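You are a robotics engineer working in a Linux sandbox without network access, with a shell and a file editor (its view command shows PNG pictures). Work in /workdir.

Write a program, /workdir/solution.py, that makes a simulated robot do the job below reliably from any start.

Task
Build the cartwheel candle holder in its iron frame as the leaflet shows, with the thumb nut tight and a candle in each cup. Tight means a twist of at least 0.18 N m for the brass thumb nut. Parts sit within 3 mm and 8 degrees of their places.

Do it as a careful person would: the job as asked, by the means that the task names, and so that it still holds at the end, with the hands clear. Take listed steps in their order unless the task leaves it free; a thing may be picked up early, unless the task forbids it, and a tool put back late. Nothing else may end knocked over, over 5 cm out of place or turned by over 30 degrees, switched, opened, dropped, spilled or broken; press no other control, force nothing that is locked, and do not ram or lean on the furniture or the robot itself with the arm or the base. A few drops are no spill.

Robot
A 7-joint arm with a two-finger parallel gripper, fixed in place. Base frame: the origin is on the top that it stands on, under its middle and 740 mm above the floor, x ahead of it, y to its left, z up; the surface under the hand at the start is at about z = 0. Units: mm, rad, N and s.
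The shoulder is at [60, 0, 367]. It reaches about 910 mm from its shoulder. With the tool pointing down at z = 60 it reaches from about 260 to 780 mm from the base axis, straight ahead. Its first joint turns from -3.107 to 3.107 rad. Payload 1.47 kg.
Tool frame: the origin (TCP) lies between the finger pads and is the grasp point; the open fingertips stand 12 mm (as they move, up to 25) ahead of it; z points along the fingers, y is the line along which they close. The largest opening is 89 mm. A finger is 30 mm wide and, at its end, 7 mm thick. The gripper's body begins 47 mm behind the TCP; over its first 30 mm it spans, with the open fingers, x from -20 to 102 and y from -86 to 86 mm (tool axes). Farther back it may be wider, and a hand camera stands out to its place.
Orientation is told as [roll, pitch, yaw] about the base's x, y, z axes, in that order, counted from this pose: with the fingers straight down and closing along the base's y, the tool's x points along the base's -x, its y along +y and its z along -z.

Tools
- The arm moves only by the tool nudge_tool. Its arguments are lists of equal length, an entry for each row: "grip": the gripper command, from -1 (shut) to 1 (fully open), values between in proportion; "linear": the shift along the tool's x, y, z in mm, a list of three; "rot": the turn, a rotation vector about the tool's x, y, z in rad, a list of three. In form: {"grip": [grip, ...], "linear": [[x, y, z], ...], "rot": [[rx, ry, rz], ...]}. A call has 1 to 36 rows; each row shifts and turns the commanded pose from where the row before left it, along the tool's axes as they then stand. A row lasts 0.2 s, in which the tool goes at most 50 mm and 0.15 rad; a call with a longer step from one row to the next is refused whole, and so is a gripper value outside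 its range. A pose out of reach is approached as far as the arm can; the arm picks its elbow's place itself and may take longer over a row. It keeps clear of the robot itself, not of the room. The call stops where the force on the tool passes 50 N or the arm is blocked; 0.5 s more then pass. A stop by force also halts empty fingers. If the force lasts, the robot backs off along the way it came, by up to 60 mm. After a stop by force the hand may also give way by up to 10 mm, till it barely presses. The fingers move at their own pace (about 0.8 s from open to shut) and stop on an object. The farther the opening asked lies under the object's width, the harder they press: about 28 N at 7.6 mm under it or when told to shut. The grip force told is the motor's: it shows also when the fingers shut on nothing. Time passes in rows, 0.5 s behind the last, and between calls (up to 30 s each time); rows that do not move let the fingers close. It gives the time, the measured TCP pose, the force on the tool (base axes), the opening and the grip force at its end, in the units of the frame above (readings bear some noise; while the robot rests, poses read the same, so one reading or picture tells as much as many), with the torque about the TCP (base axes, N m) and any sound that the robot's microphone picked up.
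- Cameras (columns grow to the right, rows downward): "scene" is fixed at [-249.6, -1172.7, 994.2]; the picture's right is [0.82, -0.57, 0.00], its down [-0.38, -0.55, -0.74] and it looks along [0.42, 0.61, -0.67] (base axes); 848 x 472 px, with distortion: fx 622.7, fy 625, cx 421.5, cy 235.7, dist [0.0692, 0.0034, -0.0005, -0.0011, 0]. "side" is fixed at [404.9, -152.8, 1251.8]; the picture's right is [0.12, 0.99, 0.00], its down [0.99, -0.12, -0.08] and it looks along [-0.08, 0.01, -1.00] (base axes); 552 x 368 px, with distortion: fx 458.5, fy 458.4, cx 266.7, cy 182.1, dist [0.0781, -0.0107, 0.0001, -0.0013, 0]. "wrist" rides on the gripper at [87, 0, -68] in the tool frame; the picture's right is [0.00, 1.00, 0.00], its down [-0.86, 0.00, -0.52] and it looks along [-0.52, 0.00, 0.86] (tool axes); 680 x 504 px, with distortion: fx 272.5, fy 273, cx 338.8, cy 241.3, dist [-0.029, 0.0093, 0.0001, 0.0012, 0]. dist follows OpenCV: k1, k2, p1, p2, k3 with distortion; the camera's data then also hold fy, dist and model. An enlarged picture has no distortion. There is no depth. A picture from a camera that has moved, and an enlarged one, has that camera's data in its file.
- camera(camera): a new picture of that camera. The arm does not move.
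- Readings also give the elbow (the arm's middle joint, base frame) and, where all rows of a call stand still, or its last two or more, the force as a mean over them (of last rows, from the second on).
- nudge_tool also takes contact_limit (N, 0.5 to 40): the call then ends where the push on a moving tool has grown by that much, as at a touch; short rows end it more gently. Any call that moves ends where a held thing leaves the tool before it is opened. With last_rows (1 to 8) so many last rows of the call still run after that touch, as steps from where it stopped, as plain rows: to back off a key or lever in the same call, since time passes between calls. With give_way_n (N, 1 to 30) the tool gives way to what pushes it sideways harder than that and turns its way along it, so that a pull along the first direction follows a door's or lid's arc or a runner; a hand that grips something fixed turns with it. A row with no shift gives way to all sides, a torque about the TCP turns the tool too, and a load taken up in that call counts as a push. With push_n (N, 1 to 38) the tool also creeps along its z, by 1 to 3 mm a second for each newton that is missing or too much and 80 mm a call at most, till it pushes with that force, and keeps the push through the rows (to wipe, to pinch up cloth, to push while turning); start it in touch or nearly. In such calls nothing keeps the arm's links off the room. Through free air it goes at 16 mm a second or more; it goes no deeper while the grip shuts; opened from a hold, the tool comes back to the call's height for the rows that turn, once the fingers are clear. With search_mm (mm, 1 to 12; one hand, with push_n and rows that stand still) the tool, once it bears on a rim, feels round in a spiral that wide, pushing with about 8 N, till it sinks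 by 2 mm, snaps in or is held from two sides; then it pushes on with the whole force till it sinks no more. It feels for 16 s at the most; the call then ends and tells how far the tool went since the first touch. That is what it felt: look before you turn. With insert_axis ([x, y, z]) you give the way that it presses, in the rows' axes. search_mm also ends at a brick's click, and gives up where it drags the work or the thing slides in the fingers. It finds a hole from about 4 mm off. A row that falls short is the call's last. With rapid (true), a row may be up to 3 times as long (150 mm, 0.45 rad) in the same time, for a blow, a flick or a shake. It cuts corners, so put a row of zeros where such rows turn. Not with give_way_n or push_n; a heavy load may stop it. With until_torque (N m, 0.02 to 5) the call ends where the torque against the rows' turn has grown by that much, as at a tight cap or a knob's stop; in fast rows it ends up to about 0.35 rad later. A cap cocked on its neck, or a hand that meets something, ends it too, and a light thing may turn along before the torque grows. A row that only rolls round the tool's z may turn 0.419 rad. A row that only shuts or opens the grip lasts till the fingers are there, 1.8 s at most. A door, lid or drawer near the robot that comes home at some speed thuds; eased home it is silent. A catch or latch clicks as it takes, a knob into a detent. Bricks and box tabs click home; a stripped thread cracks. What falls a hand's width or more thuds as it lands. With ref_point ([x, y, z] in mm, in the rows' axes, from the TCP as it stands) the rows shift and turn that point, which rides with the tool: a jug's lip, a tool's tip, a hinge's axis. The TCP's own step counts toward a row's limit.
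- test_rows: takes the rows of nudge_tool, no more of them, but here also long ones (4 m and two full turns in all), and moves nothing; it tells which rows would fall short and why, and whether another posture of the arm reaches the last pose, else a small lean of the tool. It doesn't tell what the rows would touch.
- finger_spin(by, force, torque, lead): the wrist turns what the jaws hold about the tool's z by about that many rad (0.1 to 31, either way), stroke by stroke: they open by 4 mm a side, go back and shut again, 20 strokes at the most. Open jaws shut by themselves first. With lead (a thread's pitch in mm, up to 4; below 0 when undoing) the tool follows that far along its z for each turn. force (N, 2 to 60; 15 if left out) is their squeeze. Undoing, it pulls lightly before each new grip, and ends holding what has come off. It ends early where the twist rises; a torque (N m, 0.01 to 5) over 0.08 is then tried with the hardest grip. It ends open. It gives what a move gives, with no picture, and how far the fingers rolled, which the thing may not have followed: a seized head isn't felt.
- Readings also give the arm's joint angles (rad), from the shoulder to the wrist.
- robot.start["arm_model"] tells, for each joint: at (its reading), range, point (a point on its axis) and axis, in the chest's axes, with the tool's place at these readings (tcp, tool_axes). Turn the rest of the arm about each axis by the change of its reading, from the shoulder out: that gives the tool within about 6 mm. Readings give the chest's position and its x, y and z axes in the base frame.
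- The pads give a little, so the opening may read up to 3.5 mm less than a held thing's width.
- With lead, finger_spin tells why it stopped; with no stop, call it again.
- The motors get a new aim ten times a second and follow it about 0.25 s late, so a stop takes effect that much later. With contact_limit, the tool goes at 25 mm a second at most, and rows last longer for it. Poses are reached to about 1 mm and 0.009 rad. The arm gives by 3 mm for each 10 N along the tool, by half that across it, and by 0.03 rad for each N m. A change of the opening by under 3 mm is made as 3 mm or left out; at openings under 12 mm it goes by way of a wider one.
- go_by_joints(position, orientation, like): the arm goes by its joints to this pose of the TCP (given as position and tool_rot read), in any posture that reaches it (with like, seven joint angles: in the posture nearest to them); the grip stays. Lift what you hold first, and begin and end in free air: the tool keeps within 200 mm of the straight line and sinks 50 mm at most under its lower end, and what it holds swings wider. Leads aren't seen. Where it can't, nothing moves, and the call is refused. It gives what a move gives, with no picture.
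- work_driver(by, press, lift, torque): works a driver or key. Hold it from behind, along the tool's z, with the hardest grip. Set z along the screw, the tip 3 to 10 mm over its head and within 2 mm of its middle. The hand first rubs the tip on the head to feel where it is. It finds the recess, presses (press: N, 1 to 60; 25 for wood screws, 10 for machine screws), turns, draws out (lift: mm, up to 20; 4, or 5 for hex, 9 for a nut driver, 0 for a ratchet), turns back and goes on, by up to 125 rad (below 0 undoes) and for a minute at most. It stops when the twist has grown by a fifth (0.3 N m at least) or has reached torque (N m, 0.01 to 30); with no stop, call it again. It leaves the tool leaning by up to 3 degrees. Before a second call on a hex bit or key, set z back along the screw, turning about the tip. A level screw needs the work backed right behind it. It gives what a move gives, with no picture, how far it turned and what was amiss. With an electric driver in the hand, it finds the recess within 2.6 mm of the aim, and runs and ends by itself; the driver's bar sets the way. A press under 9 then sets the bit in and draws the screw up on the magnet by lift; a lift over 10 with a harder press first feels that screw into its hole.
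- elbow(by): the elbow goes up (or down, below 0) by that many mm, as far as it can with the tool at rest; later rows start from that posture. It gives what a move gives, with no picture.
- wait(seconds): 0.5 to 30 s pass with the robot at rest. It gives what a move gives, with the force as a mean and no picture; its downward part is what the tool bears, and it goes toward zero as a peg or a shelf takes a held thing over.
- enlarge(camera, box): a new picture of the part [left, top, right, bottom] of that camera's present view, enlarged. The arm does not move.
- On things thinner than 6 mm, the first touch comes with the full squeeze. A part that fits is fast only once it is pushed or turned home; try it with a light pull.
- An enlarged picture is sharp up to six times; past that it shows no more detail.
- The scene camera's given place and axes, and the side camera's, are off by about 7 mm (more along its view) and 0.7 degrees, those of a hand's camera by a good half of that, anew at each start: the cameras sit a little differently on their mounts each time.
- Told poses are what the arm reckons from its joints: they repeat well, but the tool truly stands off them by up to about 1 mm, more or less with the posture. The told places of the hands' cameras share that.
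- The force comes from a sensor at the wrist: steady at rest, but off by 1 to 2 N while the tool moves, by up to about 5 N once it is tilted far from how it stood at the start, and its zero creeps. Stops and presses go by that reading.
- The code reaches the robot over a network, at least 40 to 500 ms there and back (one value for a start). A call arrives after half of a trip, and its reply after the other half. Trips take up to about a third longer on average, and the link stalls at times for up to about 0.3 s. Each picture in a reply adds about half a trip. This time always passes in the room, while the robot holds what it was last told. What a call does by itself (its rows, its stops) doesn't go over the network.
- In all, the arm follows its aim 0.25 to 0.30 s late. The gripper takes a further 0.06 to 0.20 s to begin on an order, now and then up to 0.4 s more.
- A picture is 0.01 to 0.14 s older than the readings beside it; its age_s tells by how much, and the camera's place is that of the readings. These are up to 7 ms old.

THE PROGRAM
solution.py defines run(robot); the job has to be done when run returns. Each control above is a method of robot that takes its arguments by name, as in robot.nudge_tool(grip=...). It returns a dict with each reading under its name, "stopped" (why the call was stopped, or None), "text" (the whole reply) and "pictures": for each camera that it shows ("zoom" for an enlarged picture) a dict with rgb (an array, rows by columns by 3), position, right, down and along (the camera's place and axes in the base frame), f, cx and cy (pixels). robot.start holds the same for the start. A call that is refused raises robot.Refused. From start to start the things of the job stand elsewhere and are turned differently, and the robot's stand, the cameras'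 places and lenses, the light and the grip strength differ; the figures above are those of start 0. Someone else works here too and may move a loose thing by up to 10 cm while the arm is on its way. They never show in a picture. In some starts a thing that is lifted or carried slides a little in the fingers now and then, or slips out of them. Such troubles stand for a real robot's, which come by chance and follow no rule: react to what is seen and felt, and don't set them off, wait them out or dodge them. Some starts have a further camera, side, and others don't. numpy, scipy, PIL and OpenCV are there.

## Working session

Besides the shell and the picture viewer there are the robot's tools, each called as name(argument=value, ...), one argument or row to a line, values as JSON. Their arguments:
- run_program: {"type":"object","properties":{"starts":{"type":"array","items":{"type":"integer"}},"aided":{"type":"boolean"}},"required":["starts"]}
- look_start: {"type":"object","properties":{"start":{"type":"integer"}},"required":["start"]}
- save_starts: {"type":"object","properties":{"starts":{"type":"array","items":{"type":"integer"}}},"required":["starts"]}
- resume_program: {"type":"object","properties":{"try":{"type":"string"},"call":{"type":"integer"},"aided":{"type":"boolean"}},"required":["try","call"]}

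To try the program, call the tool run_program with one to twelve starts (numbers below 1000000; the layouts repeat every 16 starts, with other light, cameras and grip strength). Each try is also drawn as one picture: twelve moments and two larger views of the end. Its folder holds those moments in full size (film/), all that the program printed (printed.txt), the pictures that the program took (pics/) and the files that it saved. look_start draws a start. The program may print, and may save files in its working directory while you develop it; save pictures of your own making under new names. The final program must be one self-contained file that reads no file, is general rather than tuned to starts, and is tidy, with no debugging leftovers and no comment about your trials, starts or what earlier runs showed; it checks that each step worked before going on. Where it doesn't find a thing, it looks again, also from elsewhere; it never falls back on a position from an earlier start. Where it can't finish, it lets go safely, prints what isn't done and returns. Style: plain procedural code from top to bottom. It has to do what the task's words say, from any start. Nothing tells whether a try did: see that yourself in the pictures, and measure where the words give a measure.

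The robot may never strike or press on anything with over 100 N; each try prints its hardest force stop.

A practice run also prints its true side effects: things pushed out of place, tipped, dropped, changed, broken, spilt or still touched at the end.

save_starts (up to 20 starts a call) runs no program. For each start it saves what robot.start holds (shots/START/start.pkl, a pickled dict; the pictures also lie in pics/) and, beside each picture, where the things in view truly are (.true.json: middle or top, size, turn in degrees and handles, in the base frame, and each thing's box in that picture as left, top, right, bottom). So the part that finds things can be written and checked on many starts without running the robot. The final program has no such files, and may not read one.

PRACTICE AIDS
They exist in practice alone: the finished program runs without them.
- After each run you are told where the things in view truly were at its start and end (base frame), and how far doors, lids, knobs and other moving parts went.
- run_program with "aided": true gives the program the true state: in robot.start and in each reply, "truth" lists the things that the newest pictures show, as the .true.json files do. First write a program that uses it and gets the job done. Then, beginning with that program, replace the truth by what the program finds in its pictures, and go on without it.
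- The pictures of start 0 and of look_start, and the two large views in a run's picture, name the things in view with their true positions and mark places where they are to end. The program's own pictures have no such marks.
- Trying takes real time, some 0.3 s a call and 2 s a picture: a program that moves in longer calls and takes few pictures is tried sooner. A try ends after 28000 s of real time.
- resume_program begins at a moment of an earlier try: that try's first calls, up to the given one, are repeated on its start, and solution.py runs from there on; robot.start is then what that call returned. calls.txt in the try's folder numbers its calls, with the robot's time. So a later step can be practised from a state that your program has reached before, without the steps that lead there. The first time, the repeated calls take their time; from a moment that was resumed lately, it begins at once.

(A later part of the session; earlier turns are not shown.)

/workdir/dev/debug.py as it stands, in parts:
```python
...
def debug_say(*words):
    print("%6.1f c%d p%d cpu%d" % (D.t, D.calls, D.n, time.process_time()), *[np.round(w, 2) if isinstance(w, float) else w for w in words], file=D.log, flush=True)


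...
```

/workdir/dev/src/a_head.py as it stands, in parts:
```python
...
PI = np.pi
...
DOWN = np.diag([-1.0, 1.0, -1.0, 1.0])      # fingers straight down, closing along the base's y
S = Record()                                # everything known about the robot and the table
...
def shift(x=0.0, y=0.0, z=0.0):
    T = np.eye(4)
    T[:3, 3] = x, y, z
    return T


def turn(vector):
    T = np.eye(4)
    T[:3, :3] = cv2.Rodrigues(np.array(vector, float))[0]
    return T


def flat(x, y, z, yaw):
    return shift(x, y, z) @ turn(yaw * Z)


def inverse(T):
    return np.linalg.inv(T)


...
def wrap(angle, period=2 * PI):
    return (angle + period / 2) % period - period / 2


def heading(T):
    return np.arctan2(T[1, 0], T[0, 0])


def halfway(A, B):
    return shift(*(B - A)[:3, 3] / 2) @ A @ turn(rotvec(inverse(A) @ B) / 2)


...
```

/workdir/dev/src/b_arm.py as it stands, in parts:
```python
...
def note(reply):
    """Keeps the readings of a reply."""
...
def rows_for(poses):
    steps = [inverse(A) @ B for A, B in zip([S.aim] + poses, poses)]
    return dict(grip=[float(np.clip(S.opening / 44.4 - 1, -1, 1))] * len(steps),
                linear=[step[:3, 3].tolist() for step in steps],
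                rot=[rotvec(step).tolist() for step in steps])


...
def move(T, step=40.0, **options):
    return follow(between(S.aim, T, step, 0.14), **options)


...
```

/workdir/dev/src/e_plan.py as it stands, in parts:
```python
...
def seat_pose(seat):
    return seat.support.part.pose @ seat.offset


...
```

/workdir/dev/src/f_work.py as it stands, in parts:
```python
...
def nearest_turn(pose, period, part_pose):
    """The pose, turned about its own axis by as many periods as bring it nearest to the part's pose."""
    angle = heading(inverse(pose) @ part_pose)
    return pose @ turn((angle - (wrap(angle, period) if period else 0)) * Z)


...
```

```bash
cd /workdir && cat dev/src/c_cam.py dev/src/d_find.py
```

```text
# ---------------------------------------------------------------- the wrist camera

def read_camera_model():
    picture = S.robot.start["pictures"]["wrist"]
    camera = shift(*picture["position"])
    camera[:3, :3] = Rotation.from_matrix(np.array([picture[axis] for axis in ("right", "down", "along")]).T).as_matrix()
    S.mount = inverse(S.tool) @ camera
    S.told_mount = S.mount  #dbg
    S.lens = Record(size=np.array(picture["rgb"].shape[1::-1]), f=picture["f"],
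                    centre=np.array([picture["cx"], picture["cy"]]))


def make_view(rgb, f, centre, tool, gap):
    tones = cv2.GaussianBlur(np.sqrt(rgb.astype(np.float32) / 255), (0, 0), 0.8)
    return Record(rgb=rgb, tones=tones, f=f, centre=np.array(centre), tool=tool, gap=gap)


def photograph(points, margin):
    """An enlarged picture from the wrist camera that shows the points and this many mm around them."""
    seen = apply(inverse(S.tool @ S.mount), np.atleast_2d(points))
    depth = np.maximum(seen[:, 2:], 40)
    low = (S.lens.centre + S.lens.f * (seen[:, :2] - margin) / depth).min(0).clip(0, S.lens.size)
    high = (S.lens.centre + S.lens.f * (seen[:, :2] + margin) / depth).max(0).clip(0, S.lens.size)
    half = max(0.2, ((high - low) / S.lens.size).max()) * S.lens.size / 2
    middle = np.clip((low + high) / 2, half, S.lens.size - half)
    window = np.rint(np.r_[middle - half, middle + half]).astype(int).tolist()
    picture = S.robot.enlarge(camera="wrist", box=window)["pictures"]["zoom"]
    view = make_view(np.array(picture["rgb"]), picture["f"], (picture["cx"], picture["cy"]), S.tool, S.gap)
    debug_view(view)  #dbg
    return view


def project(view, points):
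    """Pixels and depths of points in the base frame."""
    seen = apply(inverse(view.tool @ S.mount), points)
    return view.centre + view.f * seen[..., :2] / np.maximum(seen[..., 2:], 1), seen[..., 2]


def in_picture(view, pixels, margin=3):
    return ((pixels > margin) & (pixels < np.array(view.rgb.shape[1::-1]) - 1 - margin)).all(-1)


def sample(image, pixels):
    return cv2.remap(image, pixels.astype(np.float32), None, cv2.INTER_LINEAR, borderMode=cv2.BORDER_REPLICATE)


def pose_to_see(point, reach, yaw, slant=0.0):
    """The tool pose that has the point in the clear upper half of the picture, seen at this slant from above."""
    camera = flat(*point, yaw - PI / 2) @ turn((PI - slant) * X) @ shift(z=-reach) @ turn(-0.28 * X)
    return camera @ inverse(S.mount)


def ramp(value, none, full):
    return np.clip((value - none) / (full - none), 0, 1)


def likeness(material, tones):
    """How much (0 to 1) these colours look like the material."""
    red, green, blue = np.moveaxis(np.log((tones ** 2 + 0.012) / S.white), -1, 0)
    warm, yellow = red - blue, 2 * green - red - blue
    if material == "iron":
        return ramp(warm, 0.45, 0.3) * ramp(red, -0.7, -1.1)
    if material == "table":
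        return ramp(np.abs(warm), 0.35, 0.2) * ramp(red, -0.9, -0.5) * ramp(yellow, 0.3, 0.15)
    if material == "pine":
        return ramp(warm, 0.2, 0.32) * ramp(warm, 0.68, 0.55) * ramp(red, -0.8, -0.4)
    golden = ramp(yellow / np.maximum(warm, 0.4), 0.17, 0.3)
    return ramp(warm, 0.42, 0.62) * dict(wood=1 - golden, brass=golden, wax=golden * ramp(warm, 1.6, 1.25))[material]


def silhouette(shape, corners, size, used=None):
    """The pixels that the shape covers when the corners of its faces lie at these pixels."""
    mask = np.zeros(size, np.uint8)
    corners, ends = np.rint(np.clip(corners, -1e4, 1e4) * 8).astype(np.int32), np.r_[shape.starts[1:], len(corners)]
    for start, end in np.c_[shape.starts, ends][slice(None) if used is None else used].tolist():
        cv2.fillPoly(mask, [corners[start:end]], 1, shift=3)
    return mask


# ---------------------------------------------------------------- fitting shapes to the edges in pictures

def in_sight(view, points, things):
    """Which points lie in the picture, hidden neither by the things nor by the hand."""
    pixels, depth = project(view, points)
    seen, eye = in_picture(view, pixels) & (depth > 20), (view.tool @ S.mount)[:3, 3]
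    for thing in [Record(shape=hand_shape(round(view.gap)), pose=view.tool), *things]:
        seen[seen] = ~behind(thing.shape, thing.pose, eye, points[seen])
    return seen


def visible_edges(thing, view, others):
    """Points on the thing's edges that this view should show, with their directions and weights."""
    shape = thing.shape
    rays = (inverse(thing.pose) @ view.tool @ S.mount)[:3, 3] - shape.points
    left, right = (rays * shape.left).sum(1) > 0, (rays * shape.right).sum(1) > 0
    points = apply(thing.pose, shape.points)
    index = np.flatnonzero(((left != right) | left & shape.sharp) & in_picture(view, project(view, points)[0]))
    index = index[::1 + len(index) // 900]
    index = index[in_sight(view, points[index], [*others, thing])]
    return points[index], shape.along[index] @ thing.pose[:3, :3].T, shape.weight[index], (left != right)[index]


def edge_profiles(thing, view, others, about, reach):
    """The contrast across each visible edge point, and how the point moves with the thing and with the camera."""
    points, along, weights, turning = visible_edges(thing, view, others)
    if len(points) < 8:
        return None
    camera = view.tool @ S.mount
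    pixels, depth = project(view, points)
    tangent = unit(project(view, points + 0.1 * along)[0] - pixels)
    normal = tangent @ [[0, 1], [-1, 0]]
    scale = view.f / np.median(depth)
    half = int(2 * max(2.5, reach * scale)) + 1
    line = pixels[:, None] + normal[:, None] * np.arange(-half - 6, half + 7)[:, None] / 2
    tones = sum(sample(view.tones, line + k * tangent[:, None]) for k in (-2, 0, 2)) / 3
    mask = silhouette(thing.shape, project(view, apply(thing.pose, thing.shape.tails))[0], view.rgb.shape[:2])
    before, after = sample(mask, pixels[:, None] + normal[:, None] * [[-3], [3]]).T.astype(int)
    outline = turning * (before - after)
    like = cv2.blur(likeness(thing.shape.material, tones), (5, 1))
    gain = np.clip(0.5 + 0.7 * outline[:, None] * (like[:, 2:-10] - like[:, 10:-2]), 0, 1)
    push = np.c_[normal, -(normal * (pixels - view.centre)).sum(1) / view.f] * (view.f / depth)[:, None]
    local = push @ camera[:3, :3].T @ about[:3, :3]
    rates = np.c_[local, np.cross(apply(inverse(about), points), local),
                  -push, -np.cross(apply(inverse(camera), points), push)]
    return Record(contrast=norm(tones[:, 7:-5] - tones[:, 5:-7]), gain=gain, rates=rates, scale=scale, half=half,
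                  weights=weights * np.where(outline, 1, 0.5 * before * after), outline=outline != 0)


def nearest_edges(found):
    """How far (pixels) the picture's edge lies from each edge point, and how clear it is."""
    contrast, rows = found.contrast, np.arange(len(found.contrast))
    peaks = (contrast[:, 1:-1] >= contrast[:, 2:]) & (contrast[:, 1:-1] > contrast[:, :-2])
    offsets = np.arange(1 - found.half, found.half)
    best = (peaks * np.sqrt(contrast * found.gain ** 2)[:, 1:-1] * np.exp(-(offsets / found.half) ** 2)).argmax(1)
    a, b, c = (contrast[rows, best + k] for k in range(3))
    fraction = np.clip((a - c) / np.minimum(2 * (a - 2 * b + c), -1e-9), -0.5, 0.5)
    clear = (b * found.gain[rows, best + 1]) ** 2
    return (offsets[best] + fraction) / 2, peaks[rows, best] * clear / (clear + 0.012 ** 2)


def twist(step):
    return shift(*step[:3]) @ turn(step[3:])


def fit(thing, views, spread, about=None, others=None, riders=(), mount_spread=np.zeros(6)):
    """Moves the thing's pose onto the edges in the views and returns the share of its edges that are seen there.

    spread tells how far it may be off along and about the axes of the pose `about` (by default the base's axes
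    at its middle), mount_spread the same for the camera on its mount. The riders move with the thing."""
    about = shift(*centre_of(thing)) if about is None else about
    group = [(one, one.pose, [other for other in (S.things if others is None else others) if other is not one])
             for one in (thing, *riders)]
    spread, state, mount = np.r_[spread, mount_spread], np.zeros(12), S.mount
    doubt = 2.5 * max(spread[:3].max(), spread[3:6].max() * thing.shape.radius / 2, spread[6:9].max())
    share = 0.0
    for stage, reach in enumerate((doubt, min(doubt / 2, 2), min(doubt / 4, 1), 0.5, 0.4)):
        founds = [edge_profiles(one, view, rest, about @ twist(state[:6]), reach) for one, _, rest in group for view in views]
        founds = [found for found in founds if found]
        if not founds:
            return 0.0
        if stage == 0:
            state = best_guess(founds, spread)
        else:
            offsets, clear = np.hstack([nearest_edges(found) for found in founds])
            rates = np.vstack([found.rates for found in founds]) * spread
            outline = np.concatenate([found.outline for found in founds])
            weights = np.concatenate([found.weights for found in founds]) * np.where(outline, 1, stage / 4) + 1e-9
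            noise = np.concatenate([np.full(len(f.weights), np.hypot(0.4, f.scale * reach / 4)) for f in founds])
            prior, step = state / np.maximum(spread, 1e-12), np.zeros(12)
            for _ in range(6):
                misfit = (offsets - rates @ step) / noise
                w = weights * clear / (1 + misfit ** 2) / noise ** 2 * min(1, 60 * len(founds) / weights.sum())
                step = np.linalg.solve(rates.T * w @ rates + np.eye(12), rates.T * w @ offsets - prior)
            state = state + step * spread
            share = np.average(clear * (np.abs(misfit) < 2), weights=weights * (0.3 + outline))
        for one, first, _ in group:
            one.pose = about @ twist(state[:6]) @ inverse(about) @ first
        S.mount = mount @ twist(state[6:])
    return share


def best_guess(founds, spread):
    """Among many guesses, the step that brings most edge points onto contrast."""
    draws = np.random.default_rng(0).normal(size=(1200, 12))
    guesses = np.zeros((1, 12))
    for width in (1.1, 0.4, 0.15):
        guesses = np.vstack([guesses, np.repeat(guesses, 1200 // len(guesses), 0) + width * draws * (spread > 0)])
        merit = 0
        for found in founds:
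            some = slice(None, None, 1 + len(found.weights) // 250)
            contrast = (found.gain * found.contrast / (found.contrast + 0.05))[some]
            blur = max(0.5, width * found.half / 12)
            contrast = np.pad(cv2.GaussianBlur(contrast, (0, 1), blur), ((0, 0), (1, 1)))
            cells = np.rint(2 * (guesses * spread) @ found.rates[some].T).astype(int) + found.half + 1
            cells = np.clip(cells, 0, contrast.shape[1] - 1)
            merit += contrast[np.arange(len(contrast)), cells] @ found.weights[some] * some.step
        merit = merit * (1 - 0.004 * (guesses ** 2).sum(1))
        guesses = guesses[np.argsort(-merit)[:30]]
    return guesses[0] * spread


def centre_of(thing):
    return apply(thing.pose, thing.shape.middle)


# ---------------------------------------------------------------- finding things

def read_white(views):
    """The table's colour: the commonest bright grey."""
    colours = np.vstack([view.tones[::8, ::8].reshape(-1, 3) for view in views]) ** 2
    S.white = np.median(colours[(colours.min(1) > 0.35) & (colours.min(1) > 0.8 * colours.max(1))], 0)


def covered(view, things):
    """The pixels of the view that show the hand or one of the things."""
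    mask = np.zeros(view.rgb.shape[:2], np.uint8)
    for thing in [Record(shape=hand_shape(round(view.gap)), pose=view.tool), *things]:
        pixels, depth = project(view, apply(thing.pose, thing.shape.tails))
        if in_picture(view, pixels, -300).any():
            mask |= silhouette(thing.shape, pixels, mask.shape, np.minimum.reduceat(depth, thing.shape.starts) > 5)
    return mask


def plan_view(views, images, cells, z):
    """The images laid out on the level z, each cell mostly from the view that sees it most steeply."""
    points = np.dstack([cells, np.full(cells.shape[:2], z)]).astype(np.float32)
    total, weights = 0, 1e-12
    for view, image in zip(views, images):
        pixels = project(view, points)[0]
        steep = unit((view.tool @ S.mount)[:3, 3] - points)[..., 2]
        values = sample(image, pixels)
        weight = in_picture(view, pixels, 0) * np.isfinite(values) * steep ** 16
        total, weights = total + weight * np.nan_to_num(values), weights + weight
    return (total / weights).astype(np.float32)


def grid(middle, half, cell):
    steps = np.arange(-half, half + 1, cell)
    return np.stack(np.meshgrid(middle[0] + steps, middle[1] + steps), -1)


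def find_leaflet(views):
    """The leaflet is where dark drawings and blank paper lie at the right places and heights."""
    rows = {48: ([-100, 100], [-175, -25, 25, 175]), 125: ([-150, -50, 50, 150], [-230, 230]), 170: ([], [-150, -50, 50, 150]),
            225: ([-150, -50, 50, 150], []), 288: ([-170, -110, -50, 50, 110, 170], [])}
    cells, inks = grid(S.shoulder, 900, 6), []
    for view in views:
        red = cv2.resize(view.tones[..., 0], None, fx=0.5, fy=0.5, interpolation=cv2.INTER_AREA)
        ink = np.minimum(cv2.morphologyEx(red, cv2.MORPH_BLACKHAT, np.ones((17, 17))), 0.2)
        inks.append(cv2.resize(cv2.GaussianBlur(ink, (0, 0), 5), view.rgb.shape[1::-1]))
    layers = {up: plan_view(views, inks, cells, apply(SHEET, up * Y)[2]) for up in rows}
    guesses = []
    for yaw in np.arange(-PI, PI, 0.04):
        score = 0
        for up, (dark, blank) in rows.items():
            for side in dark + blank:
                offset = np.rint(apply(turn(yaw * Z) @ SHEET, np.array([side, up, 0]))[1::-1] / -6).astype(int)
                score = score + np.roll(np.minimum(layers[up], 0.08), offset, (0, 1)) * (1 if side in dark else -1)
        guesses.append((score.max(), yaw, np.unravel_index(score.argmax(), score.shape)))
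    _, yaw, cell = max(guesses)
    leaflet = Record(kind="leaflet", shape=leaflet_shape(), pose=flat(*cells[cell], 0, yaw), seat=None)
    fit(leaflet, views, [8, 8, 0, 0, 0, 0.04])
    leaflet.score = fit(leaflet, views, [2, 2, 0, 0, 0, 0.01])
    return leaflet


def yaws_for(kind, rest, step):
    """The turns to try for a thing that rests this way."""
    period = kind.period if rest[2, 2] > 0.99 else 2 * PI
    return np.linspace(0, period, max(1, int(period * kind.shape.radius / step)), endpoint=False)


def candidates(name, views, middle, half, cell=3.0):
    """Poses, the best first, at which the kind's outline is filled with its colour and has little of it around."""
    kind, cells = S.kinds[name], grid(middle, half, cell)
    images = [np.where(covered(view, [t for t in S.things if t.kind != "block"]), np.nan,
                       likeness(kind.shape.material, view.tones)).astype(np.float32) for view in views]
    grounds = [np.maximum(covered(view, S.things), likeness("table", view.tones)).astype(np.float32) for view in views]
    z = min(15, kind.shape.middle[2] + kind.rests[0][2, 3])
    colour = plan_view(views, images, cells, z)
    clutter = np.maximum(colour, 0.7 - plan_view(views, grounds, cells, z))
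    size = int(kind.shape.radius / cell) + 7
    best, poses, which = np.zeros_like(colour), [], np.zeros(colour.shape, int)
    for rest in kind.rests:
        for yaw in yaws_for(kind, rest, 9):
            poses.append(turn(yaw * Z) @ rest)
            inside = silhouette(kind.shape, apply(poses[-1], kind.shape.tails)[:, :2] / cell + size, (2 * size + 1,) * 2)
            around = cv2.dilate(inside, np.ones((9, 9))) - cv2.dilate(inside, np.ones((3, 3)))
            score = cv2.filter2D(colour, -1, inside / inside.sum()) - cv2.filter2D(clutter, -1, around / around.sum())
            which[score > best], best = len(poses) - 1, np.maximum(best, score)
    peaks = np.argwhere((best == cv2.dilate(best, np.ones((9, 9)))) & (best > 0.3))
    peaks = sorted(map(tuple, peaks), key=lambda peak: -best[peak])
    return [shift(*cells[peak]) @ poses[which[peak]] for peak in peaks[:kind.count + 5]]


def best_views(thing, views, count=3):
    """The views that show most of the thing."""
    points = apply(thing.pose, thing.shape.cloud[::1 + len(thing.shape.cloud) // 60])
    others = [other for other in S.things if other is not thing and other.kind != "block"]
    seen = [in_sight(view, points, others).mean() * np.clip(unit((view.tool @ S.mount)[:3, 3] - points[0])[2], 0.6, 1)
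            for view in views]
    return [views[i] for i in np.argsort(seen)[::-1][:count] if seen[i] > max(0.2, 0.6 * max(seen))]


def presence(thing, views):
    """How well (0 to 1) the thing's outline in the views is filled with its colour, with none of it around."""
    alike = ("brass", "wax") if thing.shape.material in ("brass", "wax") else (thing.shape.material,)
    others = [other for other in S.things if other is not thing
              and (other.shape.material in alike or other.kind in ("stand", "leaflet", "candle"))]
    sums = np.full(5, 1e-9)
    for view in views:
        pixels, depth = project(view, apply(thing.pose, thing.shape.tails))
        if depth.min() < 20 or not in_picture(view, pixels).any():
            continue
        width = 2 * int(6 * view.f / depth.mean()) + 1
        inside = silhouette(thing.shape, pixels, view.rgb.shape[:2])
        around = cv2.dilate(inside, np.ones((width, width))) > inside
        clear = covered(view, others) == 0
        filled, spilled = (likeness(thing.shape.material, view.tones[clear & (mask > 0)]) for mask in (inside, around))
        sums += filled.sum(), len(filled), spilled.sum(), len(spilled), inside.sum()
    return sums[0] / max(sums[1], 0.6 * sums[4]) * (1 - sums[2] / sums[3]) ** (1 if thing.kind == "frame" else 2)


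def refit(thing, views, doubt):
    """Slides and turns a resting thing onto its picture; returns how sure it is that it is there."""
    kind = S.kinds[thing.kind]
    spin = 0 if thing.pose[2, 2] > 0.99 and not kind.period else doubt * min(0.05, 1.5 / kind.shape.radius)
    if thing.kind == "rim" and doubt > 2:
        fit(thing, views, [doubt, doubt, 0, 0, 0, spin])
        fit(thing, views, [0, 0, 0, 0, 0, doubt / 25], about=thing.pose)
    thing.share = fit(thing, views, [doubt, doubt, 0, 0, 0, spin])
    if thing.kind == "cup":
        thing.share = fit(thing, views, [1.5, 1.5, 0.5, 0, 0, spin / 3])
    thing.score = thing.share ** 0.25 * presence(thing, views)
    return thing.score


def settle(name, pose, views):
    """The thing of this kind that fits the views best near the pose, in any of the ways that it may rest."""
    kind, poses = S.kinds[name], [pose]
    views = best_views(make_thing(name, pose), views)
    x, y, _ = apply(pose, kind.shape.middle)
    if name == "hub":
        poses += [pose @ turn(angle * Z) for angle in (-PI / 9, PI / 9)]
    if name == "cup" and pose[2, 3] < 5:
        poses = [flat(x, y, 0, yaw) @ rest for rest in kind.rests for yaw in yaws_for(kind, rest, 20)]
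    tries = [make_thing(name, pose) for pose in poses]
    for thing in tries:
        if refit(thing, views, 4) < 0.2:
            break
    return max(tries, key=lambda thing: thing.score * thing.share)


def block_seats(name):
    """Where the block holds candles and cups."""
    z = dict(candle=5, cup=10.5).get(name)
    return [block.pose @ shift(x, y, z) for block in things_of("block") for x in (-35, 35) for y in (-80, 0, 80) if z]


def find(name, views, middle, half):
    """Adds the things of this kind that the views show and that are not known yet."""
    def wanted():
        return len(things_of(name)) < S.kinds[name].count

    def accept(poses):
        for thing in sorted((settle(name, pose, views) for pose in poses), key=lambda thing: -thing.score):
            debug_find(thing)  #dbg
            if wanted() and min(thing.score, presence(thing, best_views(thing, views))) > (0.25 if name == "frame" else 0.5):
                S.things.append(thing)
    if wanted():
        accept(block_seats(name))
    if wanted():
        accept(candidates(name, views, middle, half))
```

```bash
cd /workdir && cat dev/src/e_plan.py dev/debug.py dev/resume.py dev/sum.sh dev/lg.sh; ls; ls runs 2>/dev/null | tail
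```

```text
# ---------------------------------------------------------------- planning free ways

def map_obstacles(ignored=None):
    """Collects points on everything that the arm has to avoid."""
    S.cloud = np.vstack([apply(thing.pose, thing.shape.cloud) for thing in S.things if thing is not ignored])
    S.tree = cKDTree(S.cloud)
    S.tall = S.cloud[(S.cloud[:, 2] > 60) & (norm(S.cloud[:, :2] - S.shoulder[:2]) > 70)][::3]


def room(T, gap, load=None):
    """How far (mm, up to 30) the hand and its load, given as points, stay from the table and the obstacles."""
    boxes = hand_boxes(gap)
    middles, halves = (boxes[:, 1::2] + boxes[:, ::2]) / 2, (boxes[:, 1::2] - boxes[:, ::2]) / 2
    halves[4:] += 3
    points = apply(inverse(T), S.cloud)
    points = points[(np.abs(points - [25, 0, -135]) < [115, 115, 190]).all(1)]
    points = np.ascontiguousarray(points.T, np.float32)
    free = min((np.abs(points - middle[:, None]) - half[:, None]).max(0).min(initial=30) for middle, half in zip(middles, halves))
    free = min(free, (apply(T, middles)[:, 2] - halves @ np.abs(T[2, :3])).min())
    if load is not None:
        load = apply(T, load)
        free = min(free, S.tree.query(load, distance_upper_bound=33)[0].min() - 2.5, load[:, 2].min())
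    return free


def arm_room(q):
    T, joints, _ = forward(q)
    spine = np.vstack([np.linspace(a, b, 7) for a, b in zip(joints[[1, 3, 5]], [*joints[[3, 5]], apply(T, -230 * Z)])])
    return distance.cdist(spine, S.tall).min() - 70


def reach(T):
    """A posture for the tool pose in which the arm is clear of everything, or None."""
    for swing in (0, 0.7, -0.7, 1.4, -1.4):
        q = posture(T, swing=swing)
        if q is not None and arm_room(q) > 0:
            return q
        if q is None and norm(T[:2, 3] - S.shoulder[:2]) > 450:
            return None
    return None


def way_up(T, q, height, gap, load):
    """The corners of a way from T up to the height, if need be after a step aside; None if there is none."""
    for side in [(0, 0), *arc(35, n=8), *arc(80, n=8)] if height > T[2, 3] else []:
        corner = shift(*side) @ T
        top = shift(z=height - T[2, 3]) @ corner
        if room(top, gap, load) > 12 and posture(top, q) is not None:
            if all(room(P, gap, load) > 0.5 for P in between(T, corner, 15, 1) + between(corner, top, 20, 1)):
                return [corner, top]
    return None if height > T[2, 3] else [T]


def to_polar(T):
    """A pose as its azimuth round the shoulder, its radius, its height, its lean (two values) and its turn."""
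    x, y = T[:2, 3] - S.shoulder[:2]
    azimuth = np.arctan2(y, x)
    local = turn(-azimuth * Z) @ T
    lean = np.cross(local[:3, 2], Z)
    lean = unit(lean) * np.arccos(np.clip(-local[2, 2], -1, 1))
    return np.array([azimuth, np.hypot(x, y), T[2, 3], *lean[:2], heading(turn(-lean) @ local)])


def from_polar(polar):
    azimuth, radius, z, *lean, spin = polar
    return flat(*S.shoulder[:2], z, azimuth) @ shift(radius) @ turn([*lean, 0]) @ turn((spin + PI) * Z) @ DOWN


def high_pose(azimuth):
    return from_polar([azimuth, 450, 500, 0, 0, 0])


def sweep(first, last):
    """Poses from one polar pose to another, close enough for a row each."""
    steps = norm((last - first) / [36 / max(first[1], last[1]), 36, 36, 0.13, 0.13, 0.13])
    return [from_polar(polar) for polar in np.linspace(first, last, 2 + int(steps))[1:]]


def is_free(poses, q, gap, load, margin):
    """Whether the arm, starting in the posture q, can follow the poses with this much room."""
    if any(room(T, gap, load) < margin for T in poses[::-1]):
        return False
    for T in poses:
        q = posture(T, q)
        if q is None or arm_room(q) < -5:
            return False
    return True


def route(goal, q, gap, load):
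    """The lowest free way from the present pose to the goal with the posture q, as poses; None if there is none."""
    direct = between(S.aim, goal, 15, 0.14)
    if len(direct) < 9 and is_free(direct, S.joints, gap, load, min(8, room(S.aim, gap, load) - 1, room(goal, gap, load) - 1)):
        return [goal]
    for height in (0, 100, 140, 190, 250, 320, 400):
        out = way_up(S.aim, S.joints, height, gap, load)
        back = out and way_up(goal, q, height, gap, load)
        if not back:
            continue
        first, last = to_polar(out[-1]), to_polar(back[-1])
        last[5] += 2 * PI * np.rint((first[5] - last[5] + S.joints[6] - q[6]) / (2 * PI))
        for mix in [(0.5, 0.5, 0.5), *product((0, 1), repeat=3)][:-1]:
            for least in (0, 330):
                via = first + (last - first) * np.repeat(mix, [1, 4, 1])
                via[1] = max(via[1], least)
                poses = sweep(first, via) + sweep(via, last)
                if is_free(poses, S.joints, gap, load, 12):
                    return out + out[-1:] + poses + back[::-1] + [goal]
    return None


def load_points(part, held):
    return apply(held, part.shape.cloud[::1 + len(part.shape.cloud) // 700])


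def travel(goal):
    """Brings the tool to the goal, round whatever is in the way."""
    map_obstacles(S.load)
    q = reach(goal)
    way = q is not None and route(goal, q, max(S.gap, S.opening), S.load and load_points(S.load, S.held))
    if not way:
        raise Trouble("there is no free way")
    stopped = follow([P for A, B in zip([S.aim] + way, way) for P in between(A, B, 40, 0.14)] + [goal])
    debug_travel(goal, q, way, stopped)  #dbg
    if stopped:
        raise Trouble(f"the arm was stopped on its way: {stopped}")
    if not arrived(goal, 3):
        move(goal)
    if not arrived(goal, 3):
        S.aim = S.tool
        raise Trouble("the arm did not get where it should")


# ---------------------------------------------------------------- choosing grips and seats

# For each kind of part: its width between the fingers, how low on it they may reach, and how deep it sits in its seat.
PARTS = dict(rim=Record(width=29, low=14.5, depth=22), hub=Record(width=56, low=8, depth=51),
             spoke=Record(width=15, low=-5.5, depth=15), washer=Record(width=22, low=4.5, depth=25),
             nut=Record(width=28, low=3.5, depth=12), cup=Record(width=28, low=18, depth=12),
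             candle=Record(width=22, low=52, depth=20))
HOVER = 7                                   # mm between a part and its seat before it goes in


def make_seats():
    """The seats, each with its pose on the thing that bears it."""
    def seats(kind, supports, *poses):
        return [Record(kind=kind, support=support, offset=pose, part=None) for support in supports for pose in poses]
    frame = [Record(part=things_of("frame")[0])]
    rims = seats("rim", frame, *[turn(k * 2 * PI / 3 * Z) @ shift(0.4, 0, 13) for k in range(3)])
    cups = seats("cup", rims, shift(126, 0, 14))
    S.seats = (rims + seats("hub", frame, flat(0, 0, 13, PI / 6))
               + seats("spoke", rims, *[turn(angle * Z) @ shift(69.5, 0, 19) for angle in (-PI / 6, PI / 6)])
               + seats("washer", frame, shift(z=39)) + seats("nut", frame, shift(z=52))
               + cups + seats("candle", cups, shift(z=16)))


def seat_pose(seat):
    return seat.support.part.pose @ seat.offset


def ranked(options, price):
    """Yields the options by their cost, with their price added; a price of None rules an option out."""
    queue = sorted((option.cost + S.whim * S.dice.random(), n, False) for n, option in enumerate(options))
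    while queue:
        cost, n, priced = heapq.heappop(queue)
        extra = None if priced else price(options[n])
        if priced:
            options[n].cost = cost
            yield options[n]
        elif extra is not None:
            heapq.heappush(queue, (cost + extra, n, True))


def effort(T, width, play, lift):
    """What it costs to grip or let go at the tool pose T, with this play for the fingers; None if it cannot be done."""
    above = shift(z=lift) @ T
    if room(T, width + play) < 0.5 or room(T, width) < 0.5 or room(above, width + play) < 0.5:
        return None
    low = reach(T)
    q = None if low is None else reach(above)
    if q is None or np.abs(q - low).max() > 0.8:
        return None
    strain = 0.7 * abs(q[2]) + 1.5 * ramp(low[3], 1.0, 0.68) + 0.3 * ramp(q[3], 2.9, 3.1) + 0.1 * abs(q[6]) + ramp(abs(q[6]), 2.3, 2.95)
    return strain + 2 * ramp(room(shift(z=4) @ T, width + play), 5, 0)


def grips(part):
    """The ways to grip the part: the tool's pose, the play of the open fingers and how the part is then held.

    A far spoke may be taken askew: the fingers turn it as they close."""
    sizes, options = PARTS[part.kind], []
    turns = [(0, turn(a * Z), 0) for a in np.linspace(0, PI, 3 if part.kind == "hub" else 12, endpoint=False)]
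    places = dict(rim=[(3 * abs(a), turn(a * Z) @ flat(125.5, 0, 0, PI / 2), 0) for a in np.linspace(-0.6, 0.6, 9)],
                  spoke=[(abs(x) / 25 + 5 * abs(skew), shift(x), skew)
                         for x in (0, -14, 14, -26, 26) for skew in (0, -0.4, 0.4, -0.8, 0.8)])
    corners = np.array([(x, y * (sizes.width / 2 + 15), fingertip(sizes.width)) for x in (-15.5, 15.5) for y in (-1, 1)])
    for (cost, place, skew), flip, lean in product(places.get(part.kind, turns), (0, PI), np.linspace(-1.2, 1.2, 13)):
        height = sizes.low + 10 * np.cos(lean) + 15.5 * abs(np.sin(lean))
        gripped = part.pose @ place @ turn(skew * Z) @ inverse(place)
        T = gripped @ place @ flat(0, 0, height, flip) @ turn(lean * Y) @ DOWN @ shift(z=10 - fingertip(sizes.width))
        rise, slant = max(0, 1.5 - apply(T, corners)[:, 2].min()), np.arccos(np.clip(-T[2, 2], -1, 1))
        if slant < 0.9 and rise < 10:
            T, awkward = shift(z=rise) @ T, cost + 2 * abs(lean) + 2 * slant + 8 * abs(T[2, 1])
            options += [Record(cost=awkward + extra, tool=T, play=play + 45 * abs(skew), held=inverse(T) @ gripped)
                        for extra, play in ((0, 18), (1, 9))]
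    return options


def choose_seat(part, held):
    """The best free seat for the part, held like this, with the turn that it is given there; None if none will do."""
    sizes, period = PARTS[part.kind], S.kinds[part.kind].period or PI / 12
    if held[2, 2] > (-0.99 if part.kind == "nut" else -0.6):
        return None
    options = [Record(cost=norm(seat_pose(seat)[:2, 3] - S.shoulder[:2]) / 1000, seat=seat, spin=turn(angle * Z))
               for seat in S.seats if seat.kind == part.kind and seat.part is None
               for angle in np.arange(0, 2 * PI - 0.01, period)]

    def price(option):
        return effort(seat_pose(option.seat) @ option.spin @ inverse(held), sizes.width, 8, sizes.depth + HOVER)
    return next(ranked(options, price), None)


def choose_spot(part, held, pose):
    """A pose on the bare table, within easy reach, in which the held part can be put down as it lay in this pose."""
    middle, lowest = apply(pose, part.shape.middle), apply(pose, part.shape.cloud)[:, 2].min()
    spots = S.bare[S.tree.query(level(S.bare, 10))[0] > part.shape.radius + 50]
    costs = np.abs(norm(spots - S.shoulder[:2]) - 450) / 50 + norm(spots - middle[:2]) / 200
    options = [Record(cost=costs[n], pose=flat(*spots[n], -lowest, yaw) @ shift(*-middle[:2]) @ pose)
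               for n in np.argsort(costs)[:60:6] for yaw in np.arange(0, 2 * PI, PI / 6)]
    return next(ranked(options, lambda option: effort(option.pose @ inverse(held), PARTS[part.kind].width, 18, 45)), None)


def choose_grip(part, loyalty=0.0):
    """The best grip, if possible one that serves to seat the part. Loyalty favours the turn that the hand has now."""
    map_obstacles(part)
    options, seats = grips(part), {}
    for option in options:
        option.cost += loyalty * norm(rotvec(inverse(S.aim) @ option.tool))

    def price(option):
        picking = effort(option.tool, PARTS[part.kind].width, option.play, 45)
        if picking is None:
            return None
        key = inverse(option.held)[slice(0, 3) if S.kinds[part.kind].period else 2].round(1) + 0.0
        if key.tobytes() not in seats:
            seats[key.tobytes()] = choose_seat(part, option.held)
        return picking + (seats[key.tobytes()].cost if seats[key.tobytes()] else 7)
    return next(ranked(options, price), None)




# ---------------------------------------------------------------- development only
import pickle, time
np.set_printoptions(precision=2, suppress=True, linewidth=200)
D = Record(n=0, t=0, calls=0, log=open("log.txt", "w"), fits=0)


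def debug_say(*words):
    print("%6.1f c%d p%d cpu%d" % (D.t, D.calls, D.n, time.process_time()), *[np.round(w, 2) if isinstance(w, float) else w for w in words], file=D.log, flush=True)


def print(*words, _print=print, **options):
    _print(*words, **options)
    if not options:
        debug_say("PRINT", *words)


def debug_reply(reply):
    D.t = reply["time_s"]
    D.calls += 1
    if reply["stopped"]:
        debug_say("   stopped:", reply["stopped"][:90])
    if "sound" in reply["text"] or "heard" in reply["text"]:
        debug_say("   text:", [l for l in reply["text"].split("\n") if "sound" in l or "heard" in l])


def debug_view(view):
    D.n += 1
    D.calls += 1
    view.number = D.n
    state = [(t.kind, t.pose, bool(t.seat)) for t in S.things]
    pickle.dump(dict(call=D.calls, f=view.f, centre=view.centre, tool=view.tool, gap=view.gap, mount=S.mount, white=getattr(S, "white", None), things=state,
                     load=S.load and S.load.kind, held=getattr(S, "held", None), jpg=cv2.imencode(".png", view.rgb)[1]), open("v%03d.pkl" % D.n, "wb"))


def debug_find(thing):
    if thing.score > 0.35:
        debug_say("   find", thing.kind, centre_of(thing), thing.score, "tilt", np.arccos(np.clip(thing.pose[2, 2], -1, 1)))


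def debug_travel(goal, q, way, stopped):
    if not arrived(goal, 3) or np.abs(q - S.joints).max() > 0.5:
        debug_say("   travel", len(way), "to", goal[:3, 3], "off", (S.tool - goal)[:3, 3], norm(rotvec(inverse(goal) @ S.tool)), "q", q, "is", S.joints)


def debug_overlay(view, things):
    im = (255 * (view.rgb[:, :, ::-1] / 255.) ** 0.7).astype(np.uint8).copy()
    for t in things:
        if t.kind != "stand":
            P = visible_edges(t, view, [o for o in S.things if o is not t])[0]
            for u in project(view, P)[0]:
                cv2.circle(im, (int(round(u[0] * 16)), int(round(u[1] * 16))), 12, (0, 255, 0), -1, cv2.LINE_AA, 4)
    return im


def debug_things(views):
    debug_say("mount", (inverse(S.told_mount) @ S.mount)[:3, 3], 1000 * rotvec(inverse(S.told_mount) @ S.mount), "white", S.white)
    debug_say("things", {k: len(things_of(k)) for k in S.kinds})


def debug_fit(label, part, views):
    debug_say("   fit", label, part.kind, centre_of(part), "yaw", heading(part.pose), "score", part.score, "p", views[-1].number)
    if label != "far0":
        for view in views:
            pickle.dump([(t.kind, t.pose, bool(t.seat)) for t in S.things], open("f%03d_%s_%s.pkl" % (view.number, label, part.kind), "wb"))


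def debug_held(views, pinch, share):
    change = inverse(pinch) @ S.load.pose @ inverse(views[0].tool @ S.held) @ pinch
    debug_say("held", share, change[:3, 3], 1000 * rotvec(change), "gap", S.gap)


def debug_state(label):
    shapes = {id(k.shape): n for n, k in S.kinds.items()}
    shapes.update({id(t.shape): t.kind for t in S.things if t.kind in ("stand", "leaflet")})
    with open("s%04d_%s.pkl" % (D.calls - 1, label), "wb") as file:
        pickler = pickle.Pickler(file)
        pickler.persistent_id = lambda o: shapes.get(id(o))
        pickler.dump(({k: v for k, v in vars(S).items() if k not in ("robot", "tree", "cloud", "tall", "kinds")}, D.n, D.calls))


def debug_load(data):
    import io
    read_kit()
    shapes = {n: k.shape for n, k in S.kinds.items()}
    shapes.update(stand=stand_shape(), leaflet=leaflet_shape())
    reader = pickle.Unpickler(io.BytesIO(data))
    reader.persistent_load = shapes.get
    state, D.n, D.calls = reader.load()
    vars(S).update(state)


def debug_offset(goal):
    f = things_of("frame")[0].pose[:3, 3]; g = (goal @ S.held)[:3, 3]
    d = (S.tool @ S.held - goal @ S.held)[:3, 3]; out = unit((g - f) * [1, 1, 0]); tx = unit(S.tool[:3, 0] * [1, 1, 0])
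    debug_say("pressed", S.load.kind, "seat", np.array([d @ out, d @ np.cross(Z, out), d[2]]), "tool", np.array([d @ tx, d @ np.cross(Z, tx)]), "facing", out @ tx, "f", S.force[2])
"""resume.py RUN CALL [body.py]: a solution.py that goes on from the saved state."""
import sys,glob,base64,subprocess
f=sorted(glob.glob('/workdir/runs/*%s/s%04d_*.pkl'%(sys.argv[1],int(sys.argv[2]))))[0]
body=open(sys.argv[3]).read() if len(sys.argv)>3 else 'def body():\n    build()\n    print("Not seated:", [seat.kind for seat in S.seats if seat.part is None])\n'
open('/workdir/tmp/x_resume.py','w').write(body+"\n\ndef run(robot):\n    import base64\n    debug_load(base64.b64decode(%r))\n    S.robot = robot\n    body()\n"%base64.b64encode(open(f,'rb').read()))
subprocess.run(['python3','/workdir/dev/build.py','dev','/workdir/tmp/x_resume.py']); print(f)
#!/bin/bash
# sum.sh RUNPREFIX: one line for each part
for d in /workdir/runs/$1*; do echo "== $(basename $d)"; python3 - $d/log.txt <<'P'
import sys,re
out=[];n=0;felt=0;last=None
for l in open(sys.argv[1]):
    w=l.split()
    if len(w)<5: continue
    if w[4]=='down': n+=1
    elif w[4]=='felt': felt+=1
    elif w[4]=='spin': out.append('s%.0f'%float(re.search(r'\[(.*?)\]',l).group(1).split()[2]))
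    elif w[4]=='seated?': last=l
    elif w[4:6]==['fit','seated']:
        v=list(map(float,re.search(r'\[(.*?)\]',last).group(1).split()))
        out.append('%s:%d%s(%.0f,%.0f)'%(w[6][:3],n,'F'*felt,(v[0]**2+v[1]**2)**.5,v[2])); n=felt=0
    elif w[4]=='PRINT': out.append('[%s %s %s]'%(w[1],w[2],' '.join(w[5:]).replace('Trying again, because ','').replace('the ','')[:50])); n=felt=0
    elif w[4]=='text:': out.append('{%s %s}'%(w[1],' '.join(w[5:])[:50]))
print(' '.join(out))
P
done
#!/bin/bash
# lg.sh RUN [grep pattern]: the compact log
f=$(ls -d /workdir/runs/*$1)/log.txt
grep -v " find \| fit \|changed by as much\| travel " $f | sed 's/ cpu[0-9]*//; s/  */ /g; s/\[ /[/g; s/ \]/]/g' | cut -d' ' -f2- | sed 's/^[0-9.]* //' | grep -E "${2:-.}" | cut -c1-${3:-130}
dev
pics
runs
shots
solution.py
start0
tmp
013_start0
014_start0
015_start0
016_start0
017_start0
018_start0
018_start1
018_start2
018_start3
019_start1
```

```bash
cd /workdir && for s in 0 2; do echo == $s; grep -n "nut down\|spin " runs/018_start$s/log.txt | cut -c1-700; done; ls runs/018_start0 | grep "^s0" | tr '\n' ' '; cat dev/build.py; sed -n 1,12p runs/018_start1/calls.txt | cut -c1-200
```

```text
== 0
307: 571.3 c302 p81 cpu102 nut down [ 0.02 -0.3  10.39] [-0.9 -0.1 -0.5] [[ 0.7   0.71  0.02  0.01]
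311: 634.0 c303 p81 cpu102 spin [-0.08  0.2   7.99] None ['mean force: [-0.57, 0.29, -0.06]', 'moment: [0.0, -0.07, 0.02]'] ['fingers rolled: 18.5', 'strokes: 7']
312: 694.8 c304 p81 cpu102 spin [0.22 0.2  6.59] None ['mean force: [-0.8, -0.11, -0.7]', 'moment: [0.04, -0.09, 0.01]'] ['fingers rolled: 16.406', 'strokes: 6']
314: 731.6 c305 p81 cpu102 spin [-0.88  0.5   6.49] the twist at the wrist rose to the torque asked for ['mean force: [-0.46, -0.27, 0.17]', 'moment: [0.03, -0.08, 0.01]'] ['fingers rolled: 5.725', 'strokes: 4', 'stopped: the twist at the wrist rose to the torque asked for']
== 2
292: 532.0 c275 p79 cpu101 nut down [-0.51 -0.1   9.26] [ 0.  -0.3 -1.2] [[ 0.86  0.5   0.01 -0.1 ]
296: 594.7 c276 p79 cpu101 spin [-0.81  0.4   4.16] None ['mean force: [-0.05, -0.46, -0.33]', 'moment: [0.05, 0.0, 0.01]'] ['fingers rolled: 18.326', 'strokes: 7']
297: 655.4 c277 p79 cpu102 spin [-1.11  1.1   2.36] None ['mean force: [-0.13, -0.64, -1.37]', 'moment: [0.06, -0.04, 0.0]'] ['fingers rolled: 16.581', 'strokes: 6']
299: 693.5 c278 p79 cpu102 spin [-1.11  0.4   0.36] the twist at the wrist rose to the torque asked for ['mean force: [-0.19, -0.37, 0.09]', 'moment: [0.05, -0.03, 0.01]'] ['fingers rolled: 5.079', 'strokes: 4', 'stopped: the twist at the wrist rose to the torque asked for']
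s0030_rim.pkl s0051_rim.pkl s0069_rim.pkl s0091_hub.pkl s0112_spoke.pkl s0138_spoke.pkl s0149_spoke.pkl s0154_spoke.pkl s0178_spoke.pkl s0199_spoke.pkl s0220_spoke.pkl s0250_spoke.pkl s0269_washer.pkl s0288_nut.pkl s0300_screw.pkl s0308_cup.pkl s0331_cup.pkl s0354_cup.pkl s0373_candle.pkl s0453_candle.pkl s0472_candle.pkl """build.py [dev] [extra.py ...]: joins dev/src into solution.py; without 'dev' the debugging lines are left out."""
import sys,glob
args=sys.argv[1:]; dev='dev' in args
text=''.join(open(f).read() for f in sorted(glob.glob('/workdir/dev/src/*.py')))
if dev: text+=open('/workdir/dev/debug.py').read()
else: text=''.join(l for l in text.splitlines(True) if '#dbg' not in l)
for f in args:
    if f!='dev': text+='\n\n'+open(f).read()
open('/workdir/solution.py','w').write(text.rstrip()+'\n')
compile(text,'solution.py','exec'); print(len(text.splitlines()),'lines')
1 1.6 s nudge_tool
2 5.0 s go_by_joints
3 5.9 s nudge_tool
4 12.8 s nudge_tool
5 13.0 s enlarge
6 16.4 s nudge_tool
7 16.5 s enlarge
8 19.8 s nudge_tool
9 19.9 s enlarge
10 23.3 s nudge_tool
11 23.3 s enlarge
12 26.7 s nudge_tool
```

```bash
cd /workdir && cut -c1-330 runs/019_start1/log.txt | head -40; sed -n '/^def body/,/^def run/p' solution.py | cut -c1-200
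```

```text
   0.0 c299 p83 cpu1 TRY [ 273.6 -200.5   98.9] [-0.5   0.02 -0.25  2.88  0.03  0.23  0.03]
 621.0 c300 p83 cpu1    stopped: stopped in row 10: the force on the tool changed by as much as was asked; the commanded po
 629.1 c301 p83 cpu1 TRY [ -0.5  -0.3 -13.1] [ 0.02 -0.01 -2.51] [-0.09  0.1  -0.58  2.87  0.31  0.19  2.34] [-0.5  1.  -0.4] ['fingers rolled: 2.496', 'strokes: 2']
 645.0 c302 p83 cpu1 TRY [ -3.1   3.  -16.7] [ 0.02  0.   -2.89] [ 0.24  0.17 -0.84  2.85  0.66  0.22  2.47] [-0.7  1.  -0.2] ['fingers rolled: 2.496', 'strokes: 2']
 660.7 c303 p83 cpu1 TRY [ -5.5   7.  -16. ] [-0.01  0.01  3.01] [ 0.39  0.19 -0.95  2.85  0.71  0.23  2.82] [-0.7  1.1 -0.6] ['fingers rolled: 2.496', 'strokes: 2']
 688.1 c304 p83 cpu1 TRY [ -5.3   6.7 -17. ] [ 0.03 -0.01 -2.99] [ 0.26  0.16 -0.84  2.86  0.66  0.2   2.57] [-0.5  0.9 -0.5] ['fingers rolled: 6.004', 'strokes: 3']
def body():
    debug_say("TRY", S.tool[:3, 3], S.joints)
    T0 = S.tool
    move(shift(z=-14) @ S.aim, 1.5, contact_limit=3)
    for by in (2.5, 2.5, 2.5, 6):
        reply = note(S.robot.finger_spin(by=by, force=20, torque=0.3, lead=1.25))
        debug_say("TRY", (S.tool - T0)[:3, 3], rotvec(S.tool @ inverse(T0)), S.joints, S.force, reply["text"].split("\n")[12:])


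def run(robot):
```

```bash
cd /workdir && cat > tmp/b1.py <<'E'
def body():
    seat = [s for s in S.seats if s.kind == "nut"][0]
    goal = nearest_turn(seat_pose(seat), 0, S.tool @ S.held) @ inverse(S.held)
    debug_say("TRY", S.tool[:3, 3], S.joints, (S.tool-goal)[:3,3], S.arm.limits.T, S.held)
    move(shift(z=6) @ goal, 1.5, contact_limit=3)
    axis = seat_pose(seat)[:3, 3]
    def tell(label, r):
        debug_say("TRY", label, S.tool[:3, 3] - axis, "%.2f" % heading(S.tool), S.joints, S.force, r["moment"], S.gap)
    def go(poses, **o):
        r = note(S.robot.nudge_tool(**rows_for(poses), **o))
        S.aim = S.tool if r["stopped"] else poses[-1]
        if not r["stopped"]: S.aim = halfway(S.aim, S.tool)
        return r
    def roll(angle, step, **o):
        n = int(np.ceil(abs(angle) / step))
        return go([S.aim @ turn(angle * k / n * Z) for k in range(1, n + 1)], **o)
    tell("down", go([S.aim]))
    r = roll(2.0, 0.4, until_torque=0.25)
    tell("first", r)
    back = flat(*axis, 0) @ shift(z=3.5 + 25.2 + 3) @ turn((heading(S.tool @ DOWN) + S.joints[6] + 1.7) * Z) @ DOWN
    for k in range(16):
        S.opening = 38
        go([S.aim])
        a = wrap(heading(inverse(S.aim) @ back) + PI) - PI
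        roll(a, 0.4)
        tell("back", go([back]))
        S.opening = 18
        tell("shut", go([S.aim]))
        r = roll(3.4, 0.4, until_torque=0.25)
        tell("turn", r)
        if r["stopped"]:
            break
    for k in range(6):
        tell("more", roll(0.05, 0.4))
        if abs(note(S.robot.wait(seconds=0.5))["moment"][2]) > 0.35: break
    S.opening = 38
    tell("open", go([S.aim]))
E
python3 dev/resume.py 018_start1 298 tmp/b1.py
```

```text
1548 lines
/workdir/runs/018_start1/s0298_screw.pkl
```

resume_program(
  try="018_start1",
  call=298,
)

```text
start 1: the program ran to its end; ended at 726 s after 71 calls; force stops 0; side effects: none; picture: runs/020_start1/film.png
truly, at the start (base frame, mm): iron wheel frame middle [274.0, -201.0, 32.0], turned -1.0 degrees; curved rim piece middle [299.0, 5.0, 13.0], turned 92.0 degrees; brass candle cup middle [20.0, -236.0, 18.0], turned -173.0 degrees; beeswax candle middle [380.0, -435.0, 56.0], turned -90.0 degrees; curved rim piece middle [250.0, 81.0, 13.0], turned 90.0 degrees; brass candle cup middle [452.0, -458.0, 18.0], turned 150.0 degrees; beeswax candle middle [380.0, -515.0, 56.0], turned -90.0 degrees; curved rim piece middle [243.0, 194.0, 13.0], turned 104.0 degrees; brass candle cup middle [227.0, -661.0, 18.0], turned 50.0 degrees; beeswax candle middle [380.0, -595.0, 56.0], turned -90.0 degrees; slotted wheel hub middle [465.0, 229.0, 13.0], turned -34.0 degrees; wheel spoke middle [-11.0, -332.0, 8.0], turned 168.0 degrees; wheel spoke middle [375.0, -378.0, 8.0], turned 7.0 degrees; wheel spoke middle [367.0, -732.0, 8.0], turned 101.0 degrees; wheel spoke middle [141.0, -442.0, 8.0], turned 3.0 degrees; wheel spoke middle [246.0, -440.0, 8.0], turned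 102.0 degrees
truly, at the end (base frame, mm): iron wheel frame middle [273.0, -201.0, 32.0], turned -1.0 degrees; curved rim piece middle [224.0, -114.0, 26.0], turned 119.0 degrees; brass candle cup middle [20.0, -236.0, 18.0], turned -173.0 degrees; beeswax candle middle [380.0, -435.0, 56.0], turned -90.0 degrees; curved rim piece middle [222.0, -287.0, 26.0], turned -121.0 degrees; brass candle cup middle [452.0, -458.0, 18.0], turned 150.0 degrees; beeswax candle middle [380.0, -515.0, 56.0], turned -90.0 degrees; curved rim piece middle [373.0, -202.0, 26.0], turned -1.0 degrees; brass candle cup middle [227.0, -661.0, 18.0], turned 50.0 degrees; beeswax candle middle [380.0, -595.0, 56.0], turned -90.0 degrees; slotted wheel hub middle [273.0, -201.0, 26.0], turned 179.0 degrees; wheel spoke middle [212.0, -165.0, 32.0], turned 149.0 degrees; wheel spoke middle [334.0, -167.0, 32.0], turned -151.0 degrees; wheel spoke middle [334.0, -237.0, 32.0], turned 150.0 degrees; wheel spoke middle [274.0, -131.0, 32.0], turned -91.0 degrees; wheel spoke middle [212.0, -235.0, 32.0], turned -151.0 degrees
```

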